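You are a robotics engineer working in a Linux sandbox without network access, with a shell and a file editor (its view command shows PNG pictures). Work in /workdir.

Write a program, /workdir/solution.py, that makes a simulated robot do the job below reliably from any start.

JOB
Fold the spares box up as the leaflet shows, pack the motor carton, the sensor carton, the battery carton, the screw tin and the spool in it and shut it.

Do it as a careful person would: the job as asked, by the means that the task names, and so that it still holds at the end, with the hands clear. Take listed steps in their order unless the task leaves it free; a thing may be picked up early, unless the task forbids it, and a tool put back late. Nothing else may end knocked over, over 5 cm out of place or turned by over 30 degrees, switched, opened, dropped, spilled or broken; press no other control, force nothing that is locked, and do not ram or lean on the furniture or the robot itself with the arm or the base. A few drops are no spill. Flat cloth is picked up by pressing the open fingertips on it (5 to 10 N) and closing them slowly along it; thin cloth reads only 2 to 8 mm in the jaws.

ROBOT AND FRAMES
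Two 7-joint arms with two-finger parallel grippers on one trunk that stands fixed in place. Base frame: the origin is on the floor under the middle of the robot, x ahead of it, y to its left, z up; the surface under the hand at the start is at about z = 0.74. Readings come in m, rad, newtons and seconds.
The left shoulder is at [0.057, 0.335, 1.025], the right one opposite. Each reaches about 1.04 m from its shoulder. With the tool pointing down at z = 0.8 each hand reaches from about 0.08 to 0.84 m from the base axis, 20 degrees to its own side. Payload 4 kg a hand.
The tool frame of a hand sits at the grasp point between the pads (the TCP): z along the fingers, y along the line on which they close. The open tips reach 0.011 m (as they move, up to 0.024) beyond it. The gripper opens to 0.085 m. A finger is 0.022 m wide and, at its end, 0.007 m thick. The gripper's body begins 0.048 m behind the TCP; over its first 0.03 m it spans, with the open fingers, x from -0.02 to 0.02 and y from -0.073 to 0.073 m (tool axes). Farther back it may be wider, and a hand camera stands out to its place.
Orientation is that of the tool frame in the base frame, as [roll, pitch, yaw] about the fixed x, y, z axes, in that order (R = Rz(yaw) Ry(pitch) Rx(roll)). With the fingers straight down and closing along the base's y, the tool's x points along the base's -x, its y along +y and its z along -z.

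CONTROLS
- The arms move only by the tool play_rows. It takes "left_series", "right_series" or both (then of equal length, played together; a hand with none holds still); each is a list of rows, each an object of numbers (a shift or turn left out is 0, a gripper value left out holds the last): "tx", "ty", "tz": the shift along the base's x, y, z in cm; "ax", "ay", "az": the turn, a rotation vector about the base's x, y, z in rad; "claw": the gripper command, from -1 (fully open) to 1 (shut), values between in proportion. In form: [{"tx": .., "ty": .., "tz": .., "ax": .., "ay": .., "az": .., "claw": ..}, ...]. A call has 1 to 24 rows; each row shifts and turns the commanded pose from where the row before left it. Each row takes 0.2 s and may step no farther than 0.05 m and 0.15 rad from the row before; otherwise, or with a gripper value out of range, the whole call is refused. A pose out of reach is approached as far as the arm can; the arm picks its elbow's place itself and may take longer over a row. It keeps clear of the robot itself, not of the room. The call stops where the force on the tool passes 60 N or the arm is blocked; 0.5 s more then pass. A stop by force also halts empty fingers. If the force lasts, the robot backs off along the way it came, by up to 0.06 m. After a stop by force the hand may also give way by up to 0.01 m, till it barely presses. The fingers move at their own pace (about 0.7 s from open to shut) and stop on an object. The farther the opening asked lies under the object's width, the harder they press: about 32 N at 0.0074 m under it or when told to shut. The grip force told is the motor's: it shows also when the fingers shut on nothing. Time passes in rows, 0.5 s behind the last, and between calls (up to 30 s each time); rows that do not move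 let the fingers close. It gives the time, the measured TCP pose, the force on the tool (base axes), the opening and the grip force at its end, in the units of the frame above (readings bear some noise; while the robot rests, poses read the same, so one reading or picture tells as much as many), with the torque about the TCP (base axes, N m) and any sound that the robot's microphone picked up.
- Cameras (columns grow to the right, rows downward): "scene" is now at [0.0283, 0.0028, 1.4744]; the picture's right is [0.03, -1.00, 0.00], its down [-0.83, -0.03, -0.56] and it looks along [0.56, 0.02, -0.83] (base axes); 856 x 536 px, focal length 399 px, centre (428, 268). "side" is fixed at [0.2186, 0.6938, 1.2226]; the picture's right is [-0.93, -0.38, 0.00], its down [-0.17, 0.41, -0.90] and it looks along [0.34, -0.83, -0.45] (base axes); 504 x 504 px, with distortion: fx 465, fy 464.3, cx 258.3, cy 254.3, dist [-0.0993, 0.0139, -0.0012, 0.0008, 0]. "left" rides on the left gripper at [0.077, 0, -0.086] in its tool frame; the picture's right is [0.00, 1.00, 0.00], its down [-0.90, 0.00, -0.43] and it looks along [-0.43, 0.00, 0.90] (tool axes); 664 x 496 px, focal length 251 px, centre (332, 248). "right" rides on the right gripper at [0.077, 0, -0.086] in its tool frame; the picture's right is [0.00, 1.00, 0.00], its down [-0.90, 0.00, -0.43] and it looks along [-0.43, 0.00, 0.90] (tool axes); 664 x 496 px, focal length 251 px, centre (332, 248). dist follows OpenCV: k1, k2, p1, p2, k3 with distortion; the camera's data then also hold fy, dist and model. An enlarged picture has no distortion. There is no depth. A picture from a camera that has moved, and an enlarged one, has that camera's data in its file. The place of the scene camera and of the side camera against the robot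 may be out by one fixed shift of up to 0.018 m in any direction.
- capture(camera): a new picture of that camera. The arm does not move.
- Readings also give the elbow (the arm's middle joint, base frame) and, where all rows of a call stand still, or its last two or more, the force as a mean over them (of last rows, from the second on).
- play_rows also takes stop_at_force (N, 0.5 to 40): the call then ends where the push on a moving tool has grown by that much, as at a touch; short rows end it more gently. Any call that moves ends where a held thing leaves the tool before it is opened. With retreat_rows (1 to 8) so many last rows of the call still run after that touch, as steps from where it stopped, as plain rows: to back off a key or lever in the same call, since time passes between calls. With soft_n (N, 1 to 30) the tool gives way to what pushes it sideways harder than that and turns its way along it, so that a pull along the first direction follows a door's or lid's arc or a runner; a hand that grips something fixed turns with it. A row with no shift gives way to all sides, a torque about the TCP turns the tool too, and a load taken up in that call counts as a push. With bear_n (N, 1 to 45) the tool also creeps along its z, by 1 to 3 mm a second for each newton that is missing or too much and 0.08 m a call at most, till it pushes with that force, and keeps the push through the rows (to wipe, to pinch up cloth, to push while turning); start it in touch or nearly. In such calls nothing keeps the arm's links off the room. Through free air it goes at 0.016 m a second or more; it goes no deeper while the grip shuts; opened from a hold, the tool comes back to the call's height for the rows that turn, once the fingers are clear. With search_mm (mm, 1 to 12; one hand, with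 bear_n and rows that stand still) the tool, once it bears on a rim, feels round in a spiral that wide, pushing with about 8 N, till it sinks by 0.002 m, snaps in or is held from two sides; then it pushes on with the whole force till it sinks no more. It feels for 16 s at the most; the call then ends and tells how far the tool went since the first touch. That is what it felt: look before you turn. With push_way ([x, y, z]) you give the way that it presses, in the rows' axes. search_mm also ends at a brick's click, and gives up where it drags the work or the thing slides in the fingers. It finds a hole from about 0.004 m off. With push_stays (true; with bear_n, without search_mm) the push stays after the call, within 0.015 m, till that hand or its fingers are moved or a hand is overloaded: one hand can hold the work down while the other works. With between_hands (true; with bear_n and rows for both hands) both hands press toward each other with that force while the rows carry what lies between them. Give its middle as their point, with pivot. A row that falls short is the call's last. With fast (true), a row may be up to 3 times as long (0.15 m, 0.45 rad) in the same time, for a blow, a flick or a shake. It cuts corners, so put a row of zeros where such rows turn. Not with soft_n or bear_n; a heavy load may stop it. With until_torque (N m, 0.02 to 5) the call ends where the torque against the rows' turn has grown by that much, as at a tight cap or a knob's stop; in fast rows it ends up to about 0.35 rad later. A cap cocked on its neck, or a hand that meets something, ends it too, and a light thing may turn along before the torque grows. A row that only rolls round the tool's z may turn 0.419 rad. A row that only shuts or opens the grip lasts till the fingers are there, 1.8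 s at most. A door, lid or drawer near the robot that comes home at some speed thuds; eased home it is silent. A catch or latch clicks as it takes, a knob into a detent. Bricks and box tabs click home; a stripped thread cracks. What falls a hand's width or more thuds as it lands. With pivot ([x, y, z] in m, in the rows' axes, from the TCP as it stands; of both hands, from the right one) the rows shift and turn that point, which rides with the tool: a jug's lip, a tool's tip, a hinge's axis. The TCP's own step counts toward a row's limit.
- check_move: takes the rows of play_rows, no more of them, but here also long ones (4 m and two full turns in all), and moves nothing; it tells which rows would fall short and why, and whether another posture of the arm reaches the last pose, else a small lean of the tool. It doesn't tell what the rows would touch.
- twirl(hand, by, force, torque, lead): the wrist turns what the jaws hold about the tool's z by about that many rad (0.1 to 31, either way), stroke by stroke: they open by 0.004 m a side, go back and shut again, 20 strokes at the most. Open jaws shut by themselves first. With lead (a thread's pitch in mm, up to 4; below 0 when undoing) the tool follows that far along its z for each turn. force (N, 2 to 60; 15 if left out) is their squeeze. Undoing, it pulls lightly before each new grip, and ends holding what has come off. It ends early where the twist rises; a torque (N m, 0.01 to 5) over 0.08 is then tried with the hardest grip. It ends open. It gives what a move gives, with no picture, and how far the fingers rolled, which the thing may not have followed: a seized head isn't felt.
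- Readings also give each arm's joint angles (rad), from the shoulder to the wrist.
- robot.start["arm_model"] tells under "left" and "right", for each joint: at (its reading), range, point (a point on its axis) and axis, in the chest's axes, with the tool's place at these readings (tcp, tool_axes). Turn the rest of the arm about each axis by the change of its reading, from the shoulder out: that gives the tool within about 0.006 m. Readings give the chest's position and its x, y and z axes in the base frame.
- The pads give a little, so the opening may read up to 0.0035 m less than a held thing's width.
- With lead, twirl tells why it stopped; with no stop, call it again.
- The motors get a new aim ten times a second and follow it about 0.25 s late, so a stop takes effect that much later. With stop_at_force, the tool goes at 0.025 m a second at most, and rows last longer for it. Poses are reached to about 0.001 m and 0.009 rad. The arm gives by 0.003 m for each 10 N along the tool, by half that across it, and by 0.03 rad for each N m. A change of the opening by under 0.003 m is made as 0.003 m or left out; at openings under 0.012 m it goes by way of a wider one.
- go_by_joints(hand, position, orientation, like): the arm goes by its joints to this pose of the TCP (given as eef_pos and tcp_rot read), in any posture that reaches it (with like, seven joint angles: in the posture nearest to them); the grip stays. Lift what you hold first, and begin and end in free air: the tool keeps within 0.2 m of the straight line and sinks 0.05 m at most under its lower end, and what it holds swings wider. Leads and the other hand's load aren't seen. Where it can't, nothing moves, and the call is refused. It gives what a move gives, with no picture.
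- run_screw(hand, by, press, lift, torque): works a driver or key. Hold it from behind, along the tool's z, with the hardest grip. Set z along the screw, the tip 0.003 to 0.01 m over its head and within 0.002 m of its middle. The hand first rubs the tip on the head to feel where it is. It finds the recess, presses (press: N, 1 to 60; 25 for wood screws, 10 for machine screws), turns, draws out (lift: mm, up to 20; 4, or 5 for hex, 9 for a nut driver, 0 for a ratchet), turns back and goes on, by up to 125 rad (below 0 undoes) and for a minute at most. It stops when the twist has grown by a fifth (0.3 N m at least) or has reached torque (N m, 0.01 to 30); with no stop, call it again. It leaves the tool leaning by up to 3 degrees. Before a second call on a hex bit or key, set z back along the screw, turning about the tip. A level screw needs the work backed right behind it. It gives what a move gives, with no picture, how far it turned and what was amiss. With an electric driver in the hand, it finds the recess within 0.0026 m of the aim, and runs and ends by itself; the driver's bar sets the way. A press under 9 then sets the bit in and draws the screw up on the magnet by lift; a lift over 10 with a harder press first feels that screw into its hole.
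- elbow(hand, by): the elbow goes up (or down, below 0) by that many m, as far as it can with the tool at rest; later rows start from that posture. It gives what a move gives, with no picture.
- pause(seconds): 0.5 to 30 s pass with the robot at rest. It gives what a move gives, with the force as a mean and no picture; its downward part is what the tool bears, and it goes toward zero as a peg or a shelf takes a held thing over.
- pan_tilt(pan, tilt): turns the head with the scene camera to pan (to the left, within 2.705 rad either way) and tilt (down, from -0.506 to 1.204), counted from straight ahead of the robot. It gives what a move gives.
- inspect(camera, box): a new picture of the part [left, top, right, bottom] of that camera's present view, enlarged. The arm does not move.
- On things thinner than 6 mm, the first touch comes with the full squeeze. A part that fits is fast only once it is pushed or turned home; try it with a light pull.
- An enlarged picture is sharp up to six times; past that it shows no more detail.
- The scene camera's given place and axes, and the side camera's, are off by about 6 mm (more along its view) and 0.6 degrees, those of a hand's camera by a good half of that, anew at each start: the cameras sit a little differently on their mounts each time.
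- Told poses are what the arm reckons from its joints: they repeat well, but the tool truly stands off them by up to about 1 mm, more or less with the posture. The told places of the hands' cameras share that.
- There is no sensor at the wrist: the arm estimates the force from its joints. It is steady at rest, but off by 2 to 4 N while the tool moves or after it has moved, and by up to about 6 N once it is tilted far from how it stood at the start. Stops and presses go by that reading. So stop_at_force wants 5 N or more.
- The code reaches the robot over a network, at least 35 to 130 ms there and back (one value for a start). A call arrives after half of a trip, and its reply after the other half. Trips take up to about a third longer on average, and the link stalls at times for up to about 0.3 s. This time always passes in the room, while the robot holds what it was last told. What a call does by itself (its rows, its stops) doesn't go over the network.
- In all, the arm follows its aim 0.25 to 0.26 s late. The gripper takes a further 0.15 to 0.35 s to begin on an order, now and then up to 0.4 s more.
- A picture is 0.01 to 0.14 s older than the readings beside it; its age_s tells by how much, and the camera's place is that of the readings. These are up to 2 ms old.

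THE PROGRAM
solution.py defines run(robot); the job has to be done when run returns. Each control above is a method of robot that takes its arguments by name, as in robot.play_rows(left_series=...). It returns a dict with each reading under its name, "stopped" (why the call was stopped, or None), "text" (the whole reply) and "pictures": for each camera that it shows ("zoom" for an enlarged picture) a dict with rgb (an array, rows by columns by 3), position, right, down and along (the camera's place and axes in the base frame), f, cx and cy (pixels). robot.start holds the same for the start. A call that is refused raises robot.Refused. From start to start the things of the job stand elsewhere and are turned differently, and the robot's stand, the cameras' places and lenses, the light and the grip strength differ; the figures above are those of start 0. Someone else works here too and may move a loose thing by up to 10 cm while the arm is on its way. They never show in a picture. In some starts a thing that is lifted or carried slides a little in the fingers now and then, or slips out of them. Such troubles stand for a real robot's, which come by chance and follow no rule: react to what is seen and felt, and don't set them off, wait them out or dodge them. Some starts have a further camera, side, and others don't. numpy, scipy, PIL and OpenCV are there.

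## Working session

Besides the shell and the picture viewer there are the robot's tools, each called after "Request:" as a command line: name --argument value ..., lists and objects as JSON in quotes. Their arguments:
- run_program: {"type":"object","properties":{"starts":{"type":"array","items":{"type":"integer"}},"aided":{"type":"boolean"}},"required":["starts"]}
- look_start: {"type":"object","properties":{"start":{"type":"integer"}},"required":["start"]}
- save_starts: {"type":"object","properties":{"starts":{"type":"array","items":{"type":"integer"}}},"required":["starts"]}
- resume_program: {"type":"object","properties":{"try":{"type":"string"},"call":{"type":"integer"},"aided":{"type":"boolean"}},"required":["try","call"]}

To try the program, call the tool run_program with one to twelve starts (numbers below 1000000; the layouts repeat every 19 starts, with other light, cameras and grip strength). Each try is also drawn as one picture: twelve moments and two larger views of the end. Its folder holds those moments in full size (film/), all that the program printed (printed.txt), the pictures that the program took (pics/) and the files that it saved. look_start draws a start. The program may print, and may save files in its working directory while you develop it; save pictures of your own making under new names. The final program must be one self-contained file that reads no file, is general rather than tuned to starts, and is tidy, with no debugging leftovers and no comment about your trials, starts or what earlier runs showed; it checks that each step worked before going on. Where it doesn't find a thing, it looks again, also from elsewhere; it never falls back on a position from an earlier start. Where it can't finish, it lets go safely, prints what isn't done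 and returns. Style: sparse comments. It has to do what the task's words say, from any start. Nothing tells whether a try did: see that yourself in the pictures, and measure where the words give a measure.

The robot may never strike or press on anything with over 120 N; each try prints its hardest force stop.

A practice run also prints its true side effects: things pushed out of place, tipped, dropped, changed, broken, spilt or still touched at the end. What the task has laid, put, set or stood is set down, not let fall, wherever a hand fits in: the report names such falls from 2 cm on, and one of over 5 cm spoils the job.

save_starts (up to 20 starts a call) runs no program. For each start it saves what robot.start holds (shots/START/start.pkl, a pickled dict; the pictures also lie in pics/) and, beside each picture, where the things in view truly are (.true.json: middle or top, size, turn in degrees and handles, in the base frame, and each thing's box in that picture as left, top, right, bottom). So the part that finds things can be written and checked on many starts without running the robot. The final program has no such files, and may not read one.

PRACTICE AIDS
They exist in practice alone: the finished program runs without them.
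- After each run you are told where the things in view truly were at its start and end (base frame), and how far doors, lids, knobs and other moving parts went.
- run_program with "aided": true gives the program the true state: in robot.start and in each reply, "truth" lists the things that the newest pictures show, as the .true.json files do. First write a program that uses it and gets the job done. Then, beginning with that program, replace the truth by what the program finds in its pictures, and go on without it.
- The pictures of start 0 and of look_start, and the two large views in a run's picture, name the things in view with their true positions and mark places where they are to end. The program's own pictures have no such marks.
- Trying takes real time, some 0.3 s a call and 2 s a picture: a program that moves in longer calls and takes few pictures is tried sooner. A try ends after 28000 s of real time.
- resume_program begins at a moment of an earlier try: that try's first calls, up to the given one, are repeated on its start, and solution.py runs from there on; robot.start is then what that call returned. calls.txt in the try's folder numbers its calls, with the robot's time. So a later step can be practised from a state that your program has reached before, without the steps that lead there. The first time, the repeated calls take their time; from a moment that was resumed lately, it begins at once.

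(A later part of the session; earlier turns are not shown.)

View /workdir/runs/069_start318/film.png

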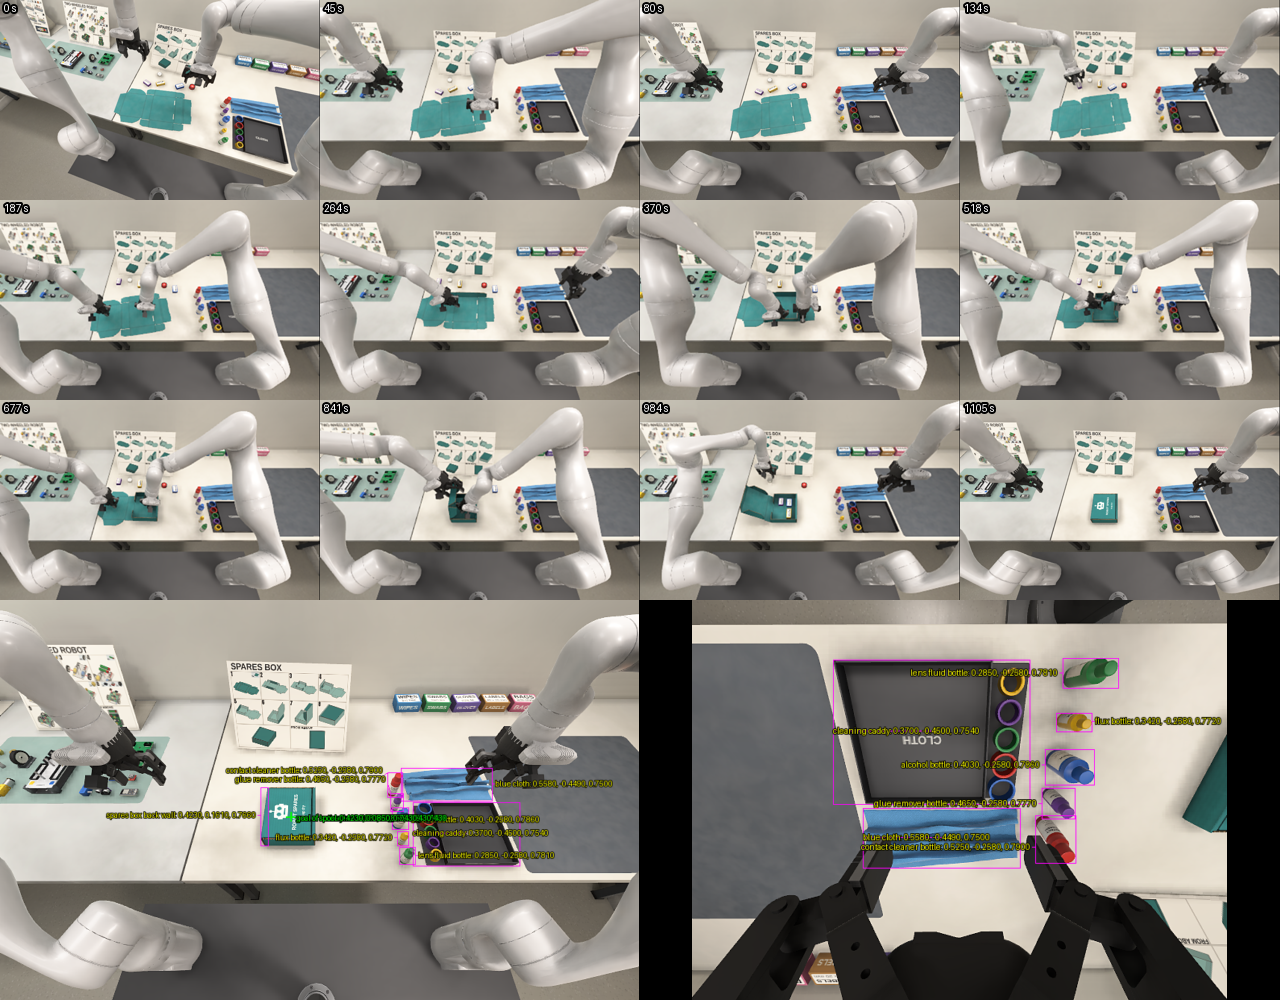

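View /workdir/runs/069_start307/film.png

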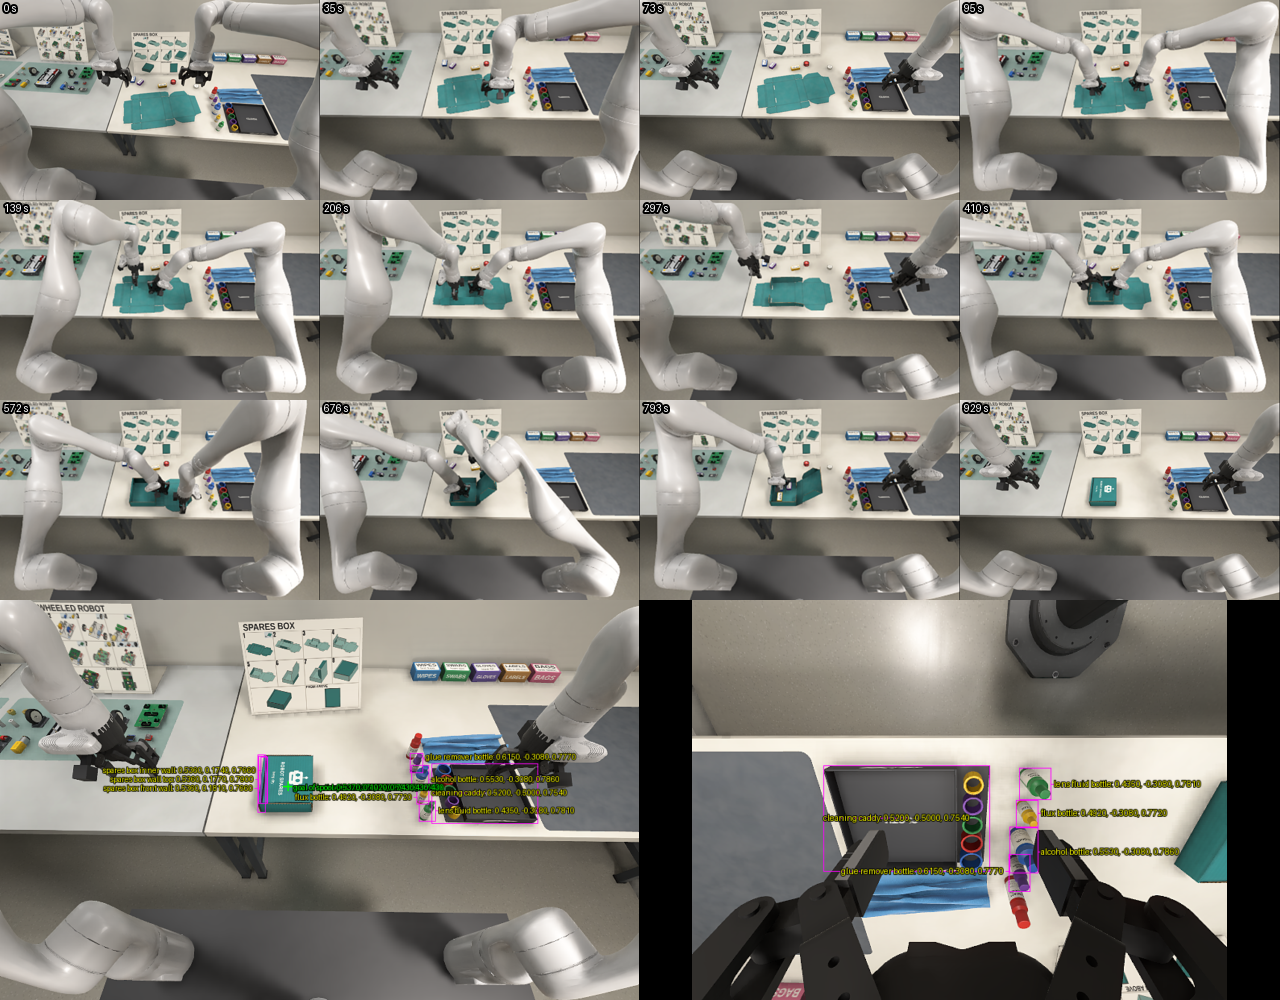

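```bash
cd /workdir && python3 - <<'E'
from PIL import Image, ImageDraw
import glob
ims=[]
for s in (307,306,311,314,305,318,321,317,319,320):
    f=sorted(glob.glob(f'runs/069_start{s}/film/*.png'))[-1]
    im=Image.open(f).convert('RGB'); w,h=im.size
    c=im.crop((int(w*.32),int(h*.3),int(w*.68),int(h*.75))).resize((384,300))
    ImageDraw.Draw(c).text((4,4),str(s),fill=(255,0,0)); ims.append(c)
m=Image.new('RGB',(384*4,300*3))
for i,c in enumerate(ims): m.paste(c,(384*(i%4),300*(i//4)))
m.save('pics/ends069.png')
E
sed -n 1,520p solution.py
```

```text
"""Fold the spares box, pack the five spares in it and shut it.

Lengths are in mm and angles in degrees. The world frame is the base frame, moved up to the table top.
The box frame lies in the middle of the box's floor: x toward the robot, y toward the lid.
Hand F works on the front wall's side of the box, hand L on the lid's side.
"""
import re
from collections import namedtuple
from functools import partial

import cv2
import numpy as np
from scipy.spatial import cKDTree
from scipy.spatial.transform import Rotation

X, Y, Z = np.eye(3)
TABLE = 740 * Z
SIGNS = {'+': 1, '-': -1}


class Failed(Exception):
    pass


def sin(a):
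    return np.sin(np.radians(a))


def cos(a):
    return np.cos(np.radians(a))


def norm(v):
    return np.linalg.norm(v, axis=-1)


def unit(v):
    v = np.asarray(v, float)
    return v / (norm(v)[..., None] + 1e-12)


def turn(v):
    return Rotation.from_rotvec(np.asarray(v, float), degrees=True).as_matrix()


def wrap(a, period=360):
    return (a + period / 2) % period - period / 2


def grid(xs, ys, zs):
    return np.stack(np.meshgrid(xs, ys, zs, indexing='ij'), -1).astype(float)


# ---------------------------------------------------------------- the blank

CARD = 1.5
SIDE, END, WALL = 91.5, 76.7, 48.0
EAR, TOP, INNER = 73.2, 6.6, 45.0
LID, LID_SIDE, FLAP, WING = 143.0, 87.1, 39.3, 40.0
LID_END = END + WALL + LID


class Panel:
    """A convex panel in the flat blank. A corner (x, y, 1) begins a cut edge, (x, y, 0) a crease."""

    def __init__(self, name, parent, hinge, outward, corners):
        self.name, self.parent = name, parent
        self.hinge, self.outward = np.array([*hinge, CARD]), outward
        self.axis = np.cross(outward, Z)
        corners = np.array(corners, float)
        self.outline = corners[:, :2]
        ends = np.roll(self.outline, -1, 0)
        normals = unit((ends - self.outline) @ [[0, -1], [1, 0]])
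        self.normals = normals * np.sign(((self.outline - self.outline.mean(0)) * normals).sum(1))[:, None]
        self.limits = (self.outline * self.normals).sum(1)
        rim = []
        for a, b, n, cut in zip(self.outline, ends, self.normals, corners[:, 2]):
            count = int(norm(b - a) / 5)
            rim += [[*(a + (b - a) * (i + .5) / count), CARD, *n, 0, cut] for i in range(count)]
        self.rim = np.array(rim)
        inside = grid(np.arange(-140, 140, 10), np.arange(-180, 310, 10), CARD).reshape(-1, 3)
        self.points = np.r_[self.rim[:, :3], inside[self.outside(inside) < 0]]

    def outside(self, flat):
        return (flat[..., :2] @ self.normals.T - self.limits).max(-1)


def make_panels():
    def band(name, parent, y0, y1, x0, x1, sides=1, last=0):
        corners = [(x0, y0, sides), (x1, y1, last), (-x1, y1, sides), (-x0, y0, 0)]
        return Panel(name, parent, (0, y0), np.sign(y1) * Y, corners)

    top = -END - WALL
    panels = [band('floor', None, -END, END, SIDE, SIDE, sides=0),
              band('front', 'floor', -END, top, 92.3, 92.3),
              band('top', 'front', top, top - TOP, 88.4, 88.4),
              band('inner', 'top', top - TOP, top - TOP - INNER, 88.4, 85.9, last=1),
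              band('back', 'floor', END, END + WALL, 91.5, 91.5),
              band('lid', 'back', END + WALL, LID_END, LID_SIDE, LID_SIDE, sides=0),
              band('flap', 'lid', LID_END, LID_END + FLAP, 82, 70, last=1)]
    for s, g in SIGNS.items():
        def sided(name, parent, hinge, outward, corners):
            panels.append(Panel(name + s, parent, (g * hinge[0], hinge[1]), outward,
                                [(g * x, y, cut) for x, y, cut in corners]))
        sided('side', 'floor', (SIDE, 0), g * X,
              [(SIDE, -EAR, 0), (SIDE + WALL, -EAR, 1), (SIDE + WALL, EAR, 0), (SIDE, EAR, 0)])
        for name, v, end in (('front ear', -1, 132.2), ('back ear', 1, 128.8)):
            sided(name, 'side' + s, (0, v * EAR), v * Y,
                  [(94.3, v * EAR, 1), (94.3, v * end, 1), (127, v * end, 1), (137.5, v * (end - 20), 1),
                   (137.5, v * EAR, 0)])
        sided('wing', 'lid', (LID_SIDE, 0), g * X,
              [(LID_SIDE, 131, 1), (95, 132.5, 1), (102, 137, 1), (110, 145.5, 1), (118.5, 159, 1), (127, 174, 1),
               (127, 245.5, 1), (LID_SIDE, 260.5, 0)])
        sided('tab', 'inner', (0, 0), -Y, [(32.5, -175, 0), (33.5, -179.2, 1), (66.5, -179.2, 0), (67.5, -175, 0)])
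    return {p.name: p for p in panels}


PANELS = make_panels()
CREASES = [n for n in PANELS if n != 'floor' and not n.startswith('tab')]
POSE = ('x', 'y', 'yaw')


def box_frame(state):
    axes = turn(Z * state['yaw'])
    if axes[0, 0] > 0:
        axes = axes * [-1, 1, 1]
    return axes, np.array([state['x'], state['y'], 0.])


def panel_frames(state):
    frames = {}
    for name, p in PANELS.items():
        if p.parent is None:
            frames[name] = box_frame(state)
        else:
            axes, origin = frames[p.parent]
            fold = turn(p.axis * state.get(name, 0))
            frames[name] = axes @ fold, origin + axes @ (p.hinge - fold @ p.hinge)
    return frames


def in_box(state, points):
    axes, origin = box_frame(state)
    return (points - origin) @ axes


def blank_distance(state, points):
    flat = in_box(state, points)
    return np.min([p.outside(flat) for p in PANELS.values()], 0)


def card_points(state):
    return np.concatenate([origin + PANELS[n].points @ axes.T for n, (axes, origin) in panel_frames(state).items()])


# ---------------------------------------------------------------- seeing the box

def white(logs):
    light = logs.mean(-1)
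    return np.median(logs[light >= np.percentile(light, 92)], 0)


class View:
    """A picture. 'links' are capsules around the arms, which hide what lies behind them."""

    def __init__(self, camera, picture, links=()):
        self.camera, self.links, self.mounts = camera, links, [camera]
        self.rgb = np.asarray(picture['rgb'], np.float32)
        self.told_place = np.array(picture['position']) * 1000 - TABLE
        self.told_axes = np.array([picture['right'], picture['down'], picture['along']]).T
        self.f, self.centre = picture['f'], np.array([picture['cx'], picture['cy']]) - .5
        self.size = np.array(self.rgb.shape[1::-1])
        soft = cv2.GaussianBlur(self.rgb, (0, 0), .7)
        self.level = np.minimum(soft[..., 1], soft[..., 2])
        self.teal = self.level - soft[..., 0] - np.maximum(0, abs(soft[..., 1] - soft[..., 2]) - .2 * self.level)
        cast = white(np.log(self.rgb[::4, ::4] + 15))
        self.cast = np.clip(cast - cast.mean(), -.12, .12)
        self.mount({})

    def mount(self, state):
        error = np.array([sum(state.get((m, i), 0.) for m in self.mounts) for i in range(6)])
        self.place = self.told_place + self.told_axes @ error[:3]
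        self.axes = self.told_axes @ turn(error[3:])
        return self

    def project(self, points):
        q = (np.asarray(points, float) - self.place) @ self.axes
        return self.centre + self.f * q[..., :2] / np.maximum(q[..., 2:], 1)

    def rays(self, pixels):
        q = (np.asarray(pixels, float) - self.centre) / self.f
        return unit(np.concatenate([q, np.ones_like(q[..., :1])], -1) @ self.axes.T)

    def ground(self, pixels, height=0):
        rays = self.rays(pixels)
        return self.place + rays * ((height - self.place[2]) / rays[..., 2:])

    def read(self, image, pixels):
        return cv2.remap(image, np.asarray(pixels, np.float32), None, cv2.INTER_LINEAR)

    def logs(self, points):
        """The colours at the points, in log units and without the camera's cast."""
        return np.log(self.read(self.rgb, self.project(points)) + 15) - self.cast

    def shows(self, points):
        shape, points = np.shape(points)[:-1], np.reshape(points, (-1, 3))
        pixels = self.project(points)
        seen = ((pixels > 3) & (pixels < self.size - 4)).all(-1)
        rays, depth = unit(points - self.place), norm(points - self.place)
        for a, b, radius in self.links:
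            for ball in np.linspace(a, b, int(norm(b - a) / radius * 1.5) + 2) - self.place:
                along = np.clip(rays @ ball, 0, depth)
                seen &= ball @ ball - 2 * along * (rays @ ball) + along ** 2 > radius ** 2
        return seen.reshape(shape)


class Edges:
    """The borders of teal faces that a view should show, if the box is in the given state."""

    def __init__(self, view, state, names=PANELS):
        self.view = view.mount(state)
        frames = panel_frames(state)
        face = {n: CARD * np.sign((view.place - o) @ a[:, 2] - CARD) for n, (a, o) in frames.items()}
        self.names = list(names)
        self.owner = np.concatenate([[i] * len(PANELS[n].rim) for i, n in enumerate(self.names)])
        rim = np.concatenate([PANELS[n].rim for n in self.names])
        lift = np.array([face[n] for n in self.names])[self.owner, None] * Z
        self.flat = rim[:, :3] + lift
        points = self.place(frames, self.flat)
        self.pixels = view.project(points)
        along = view.project(self.place(frames, self.flat + np.cross(Z, rim[:, 3:6]))) - self.pixels
        across = unit(along @ [[0, -1], [1, 0]])
        inward = view.project(self.place(frames, self.flat - 10 * rim[:, 3:6])) - self.pixels
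        breadth = (inward * across).sum(1)
        self.normals = -across * np.sign(breadth)[:, None]
        cut = ((view.project(self.place(frames, self.flat - 2 * lift)) - self.pixels) * self.normals).sum(1)

        def first_face(pixels):
            rays, nearest = view.rays(pixels), np.full(len(pixels), np.inf)
            for n, (axes, origin) in frames.items():
                eye, way = (view.place - origin) @ axes, rays @ axes
                t = (CARD + face[n] - eye[2]) / (way[:, 2] + 1e-12)
                hit = (t > 0) & (PANELS[n].outside(eye + t[:, None] * way) < .4)
                nearest = np.where(hit, np.minimum(nearest, t), nearest)
            return nearest

        depth = norm(points - view.place)
        visible = (first_face(self.pixels) > depth - 1.5) & view.shows(points)
        inner, near, outer = (np.isfinite(first_face(self.pixels + k * self.normals)) for k in (-3, 1.2, 3))
        keep = visible & inner & (~(near | outer) | ((rim[:, 6] > 0) & (cut > 1.2)))
        self.weight = np.where(rim[keep, 6] > 0, 1, .4)
        self.owner, self.flat = self.owner[keep], self.flat[keep]
        self.pixels, self.normals = self.pixels[keep], self.normals[keep]

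    def place(self, frames, flat):
        axes, origins = (np.array([frames[n][i] for n in self.names])[self.owner] for i in (0, 1))
        return np.einsum('nij,nj->ni', axes, flat) + origins

    def search(self, span):
        """How far out, in pixels, the teal really ends at each border point, and whether it does."""
        if not len(self.pixels):
            return np.zeros(0), np.zeros(0, bool)
        steps = np.arange(-span - 2, span + 2.1, .5)
        line = self.pixels[:, None] + steps[:, None] * self.normals[:, None]
        sideways = (self.normals @ [[0, -1], [1, 0]])[:, None]
        teal = np.mean([self.view.read(self.view.teal, line + k * sideways) for k in (-1.2, 0, 1.2)], 0)
        inside, level = teal[:, :-8], self.view.read(self.view.level, line)[:, :-8]
        drop = (inside - teal[:, 8:]) / np.maximum(inside, 12)
        valid = (inside > .22 * level + 4) & (drop > .35)
        slope = (teal[:, 2:-6] - teal[:, 6:-2]) / np.maximum(inside, teal.max(1, keepdims=True, initial=0) / 2 + 6)
        steps, rows = steps[4:-4], np.arange(len(teal))
        peak = np.zeros_like(valid)
        peak[:, 1:-1] = (slope[:, 1:-1] >= slope[:, :-2]) & (slope[:, 1:-1] > slope[:, 2:])
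        best = np.argmax((valid & peak) * np.minimum(slope, .5) * np.exp(-(steps / span) ** 2), 1)
        found = (valid & peak)[rows, best]
        best = np.clip(best, 1, len(steps) - 2)
        a, b, c = (slope[rows, best + k] for k in (-1, 0, 1))
        return steps[best] + .25 * np.clip((a - c) / np.minimum(a - 2 * b + c, -1e-6), -1, 1), found

    def support(self, span):
        offset, found = self.search(span)
        return found * np.exp(-(offset / span * 1.3) ** 2)


def fit(views, state, spread, spans=(9, 6, 4, 3, 2), names=PANELS):
    """Moves the entries of the state that are named in 'spread' till the box's borders match the views."""
    keys, sigma = list(spread), np.array(list(spread.values()), float)
    value = np.array([state.get(k, 0.) for k in keys])
    start = value * [isinstance(k, str) for k in keys]

    def full(v):
        return {**state, **dict(zip(keys, v))}

    for span in spans:
        edges = [Edges(view, full(value), names) for view in views]
        offset, found = (np.concatenate(part) for part in zip(*(e.search(span) for e in edges)))
        weight = found * np.concatenate([e.weight for e in edges])

        def error(v):
            s = full(v)
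            frames = panel_frames(s)
            return np.concatenate([((e.view.mount(s).project(e.place(frames, e.flat)) - e.pixels) * e.normals).sum(1)
                                   for e in edges]) - offset

        base = error(value)
        slopes = np.array([(error(value + .01 * step) - base) * 100 for step in np.eye(len(keys))]).T
        change = np.zeros(len(keys))
        for scale in np.geomspace(span, span / 5, 6):
            w = .3 * weight / (1 + ((base + slopes @ change) / scale) ** 2) ** 2
            change = np.linalg.solve((slopes.T * w) @ slopes + np.diag(sigma ** -2),
                                     (start - value) / sigma ** 2 - slopes.T @ (w * base))
        value = value + change
    return full(value)


def agreement(views, state):
    support = np.concatenate([Edges(view, state).support(5) for view in views])
    return support.sum() / (len(support) + 5)


def with_children(names):
    names = list(names)
    for n, p in PANELS.items():
        if p.parent in names and n not in names:
            names.append(n)
    return names


GRID_STEP = 2.5
GRID = grid(np.arange(120, 950, GRID_STEP), np.arange(-620, 620, GRID_STEP), 0)[:, :, 0]


def silhouette(view, shapes):
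    """The cells of GRID that convex shapes cover or hide in the view."""
    mask = np.zeros(GRID.shape[:2], np.uint8)
    for corners in shapes:
        cells = (view.ground(view.project(corners)) - GRID[0, 0])[:, 1::-1] / GRID_STEP
        cv2.fillConvexPoly(mask, cv2.convexHull(np.rint(cells).astype(np.int32)), 1)
    return mask > 0


def box_shapes(state):
    return [origin + PANELS[n].outline @ axes[:, :2].T for n, (axes, origin) in panel_frames(state).items()]


def teal_cells(view):
    pixels = view.project(GRID)
    return view.read(view.teal, pixels) > .22 * view.read(view.level, pixels) + 4


def scan(view, state, crease, low, high):
    """The state with the likeliest angle for a crease."""
    teal, shown = teal_cells(view.mount(state)), view.shows(GRID)

    def score(option):
        wrong = (silhouette(view, box_shapes(option)) ^ teal) & shown
        return (Edges(view, option).support(4) - .3).sum() - .06 * wrong.sum()

    return max(({**state, crease: angle} for angle in range(low, high + 1)), key=score)


def find_box(view, state, yaws):
    teal = teal_cells(view)
    contours = cv2.findContours(teal.astype(np.uint8), cv2.RETR_EXTERNAL, cv2.CHAIN_APPROX_SIMPLE)[0]
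    outline = max(contours, key=cv2.contourArea, default=None)
    if outline is None or cv2.contourArea(outline) * GRID_STEP ** 2 < 20000:
        raise Failed('the box is not in view')
    teal = cv2.drawContours(np.zeros(teal.shape, np.uint8), [outline], 0, 1, -1) > 0
    middle, options = GRID[teal].mean(0), []
    for yaw in yaws:
        option = {**state, 'x': middle[0], 'y': middle[1], 'yaw': yaw}
        for _ in range(3):
            model = silhouette(view, box_shapes(option))
            option['x'], option['y'], _ = [option['x'], option['y'], 0] + middle - GRID[model].mean(0)
        options.append(((model ^ teal).sum(), option))
    return min(options, key=lambda o: o[0])[1]


def calibrate(scene, hand_views, state):
    """The flat blank, seen from several sides, tells its own place and how each camera sits on its mount."""
    def mount(name, shift, angle):
        return {(name, i): angle if i > 2 else shift for i in range(6)}

    pose = dict.fromkeys(POSE, 30)
    state = fit(hand_views, state, pose, (22, 14, 9))
    state = fit([scene], state, mount('scene', 12, .45), (36, 24, 14, 9))
    spread = {**pose, **mount('scene', 12, .45), **mount('left', 3, .25), **mount('right', 3, .25)}
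    for number, view in enumerate(hand_views):
        view.mounts = [view.camera, number]
        spread.update(mount(number, .6, .08))
    return fit([scene, *hand_views], state, spread, (12, 9, 6, 4, 3, 2))


# ---------------------------------------------------------------- seeing the spares and the table

def ramp(value, low, high):
    return np.clip((value - low) / (high - low), 0, 1)


def tint(high, low):
    """Tells where in a picture, given in log units, the channels 'high' all exceed the channels 'low'."""
    def colour(logs):
        strength = np.min([logs[..., a] - logs[..., b] for a, b in zip(high, low)], 0)
        return ramp(strength / np.maximum(cv2.dilate(strength, np.ones((9, 9))), .3), .2, .55)
    return colour


def silver(logs):
    return (1 - ramp(np.ptp(logs - white(logs), axis=-1), .2, .45)) * ramp(logs.mean(-1), 4.4, 4.8)


def red(logs):
    return ramp(logs[..., 0] - logs[..., 1:].max(-1), .3, .8)


def black(logs):
    return ramp(logs[..., 1:].max(-1) - logs[..., 0], -.7, -.25) * ramp(-logs.max(-1), -5, -4.65)


def edge_map(logs):
    """Crests of the gradient, as complex numbers of twice their angle: both sides of an edge count alike."""
    rows, columns = np.gradient(cv2.GaussianBlur(logs, (0, 0), .6), axis=(0, 1))
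    power = (rows ** 2 + columns ** 2).sum(-1)
    return ((rows + 1j * columns) ** 2).sum(-1) / (cv2.dilate(power, np.ones((3, 3))) + .03 ** 2)


Match = namedtuple('Match', 'score place yaw lie')


class Lie:
    """A way in which a spare can lie: its size, an outline on its top, and the colours at distances out from that."""

    def __init__(self, size, outline, colours):
        self.length, self.width, self.height = size
        self.round = self.length == self.width
        if self.round:
            self.normals = np.array([[cos(a), sin(a), 0] for a in range(0, 360, 6)])
            self.edge = self.normals * outline[0] / 2
        else:
            half = np.array([*outline, 0]) / 2
            sides = [(g * n, t * (t @ half - 2)) for n, t in ((X, Y), (Y, X)) for g in (1, -1)]
            self.edge = np.concatenate([n * half + np.linspace(-t, t, 15) for n, t in sides])
            self.normals = np.repeat([n for n, _ in sides], 15, 0)
        self.colours = colours

    def match(self, view, middle, span):
        steps = np.arange(-span - 40, span + 41)
        logs = view.logs(grid(steps, steps, 0)[:, :, 0] + middle + self.height * Z)
        edges = edge_map(logs)
        rings = [(offset, colour(logs)) for offset, colour in self.colours.items()]
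        if min(image.sum() for _, image in rings) < len(self.edge):
            return Match(0, middle, 0, self)

        def score(yaw, mean):
            edge, normals = ((p @ turn(Z * yaw).T)[:, :2] for p in (self.edge, self.normals))
            double = (normals @ [1, 1j]) ** 2
            total = mean(edges.real, edge, double.real) + mean(edges.imag, edge, double.imag)
            for offset, image in rings:
                total *= mean(image, edge + offset * normals, abs(double))
            return total

        def everywhere(image, offsets, weights):
            kernel = np.zeros((81, 81), np.float32)
            np.add.at(kernel, tuple(np.rint(offsets + 40).astype(int).T), weights / len(offsets))
            return cv2.filter2D(image, -1, kernel)[40:-40, 40:-40]

        def nearby(image, offsets, weights):
            return view.read(image, (spots[:, None] + offsets + 40)[..., ::-1]) @ weights / len(offsets)

        scores = np.array([score(yaw, everywhere) for yaw in range(0, 1 if self.round else 180, 6)])
        k, i, j = np.unravel_index(scores.argmax(), scores.shape)
        spots = grid(i + np.arange(-1.5, 1.6, .25), j + np.arange(-1.5, 1.6, .25), 0).reshape(-1, 3)[:, :2]
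        yaws = [0] if self.round else 6 * k + np.arange(-5, 5.1, .5)
        scores = np.array([score(yaw, nearby) for yaw in yaws])
        weights = np.maximum(scores - .95 * scores.max(), 0) + 1e-12
        place = middle + [*np.average(spots, 0, weights.sum(0)) - span, 0]
        return Match(scores.max(), place, np.average(yaws, 0, weights.sum(1)), self)


class Spare:
    """A spare lies label up, unless it has fallen. 'slot' is its place on the box's floor."""

    def __init__(self, name, size, colour, label, slot, label_colours=None):
        self.name, self.slot = name, np.array([*slot, 2 * CARD])
        length, width, height = size
        self.lies = [Lie(size, label, label_colours or {1.3: colour}),
                     Lie(size, (length - .5, width - .5), {-1.3: colour})]
        if length != width:
            self.lies.append(Lie((length, height, width), (length, height), {-1.8: colour}))
        self.place, self.yaw, self.lie, self.fallen = None, 0, self.lies[0], False

    def match(self, view, middle, span):
        """The best match within 'span' of 'middle'."""
        return max((lie.match(view, middle, span) for lie in self.lies[:2 + self.fallen]), key=lambda m: m.score)

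    def points(self):
        lie, steps = self.lie, np.linspace(-.5, .5, 9)
        foot = lie.normals[::3] * lie.width / 2 if lie.round else grid(steps * lie.length, steps[::2] * lie.width, 0)
        foot = self.place + foot.reshape(-1, 3) @ turn(Z * self.yaw).T
        return np.r_[foot, foot + lie.height * Z]


def make_spares():
    return [Spare('motor carton', (62, 28, 20), tint((0, 1), (2, 2)), (56.5, 23), (38, -27)),
            Spare('sensor carton', (52, 30, 18), tint((0, 2), (1, 1)), (47, 25), (-50, 29)),
            Spare('battery carton', (56, 34, 17), tint((1, 2), (0, 1)), (51, 29), (-42, -24)),
            Spare('screw tin', (38, 38, 17), silver, (32.5, 32.5), (57, 28), {-1.8: silver}),
            Spare('spool', (42, 42, 18), black, (31.5, 31.5), (7, 33), {-1.8: red, 2.2: black})]


def morph(mask, operation, rows, columns):
    return cv2.morphologyEx(mask.astype(np.uint8), operation, np.ones((rows, columns))) > 0


def free_distance(taken):
    return cv2.distanceTransform((~taken).astype(np.uint8), cv2.DIST_L2, 5) * GRID_STEP


class Table:
    """The table's front edge, the joints between its tops, and what stands on it apart from the known shapes."""
```

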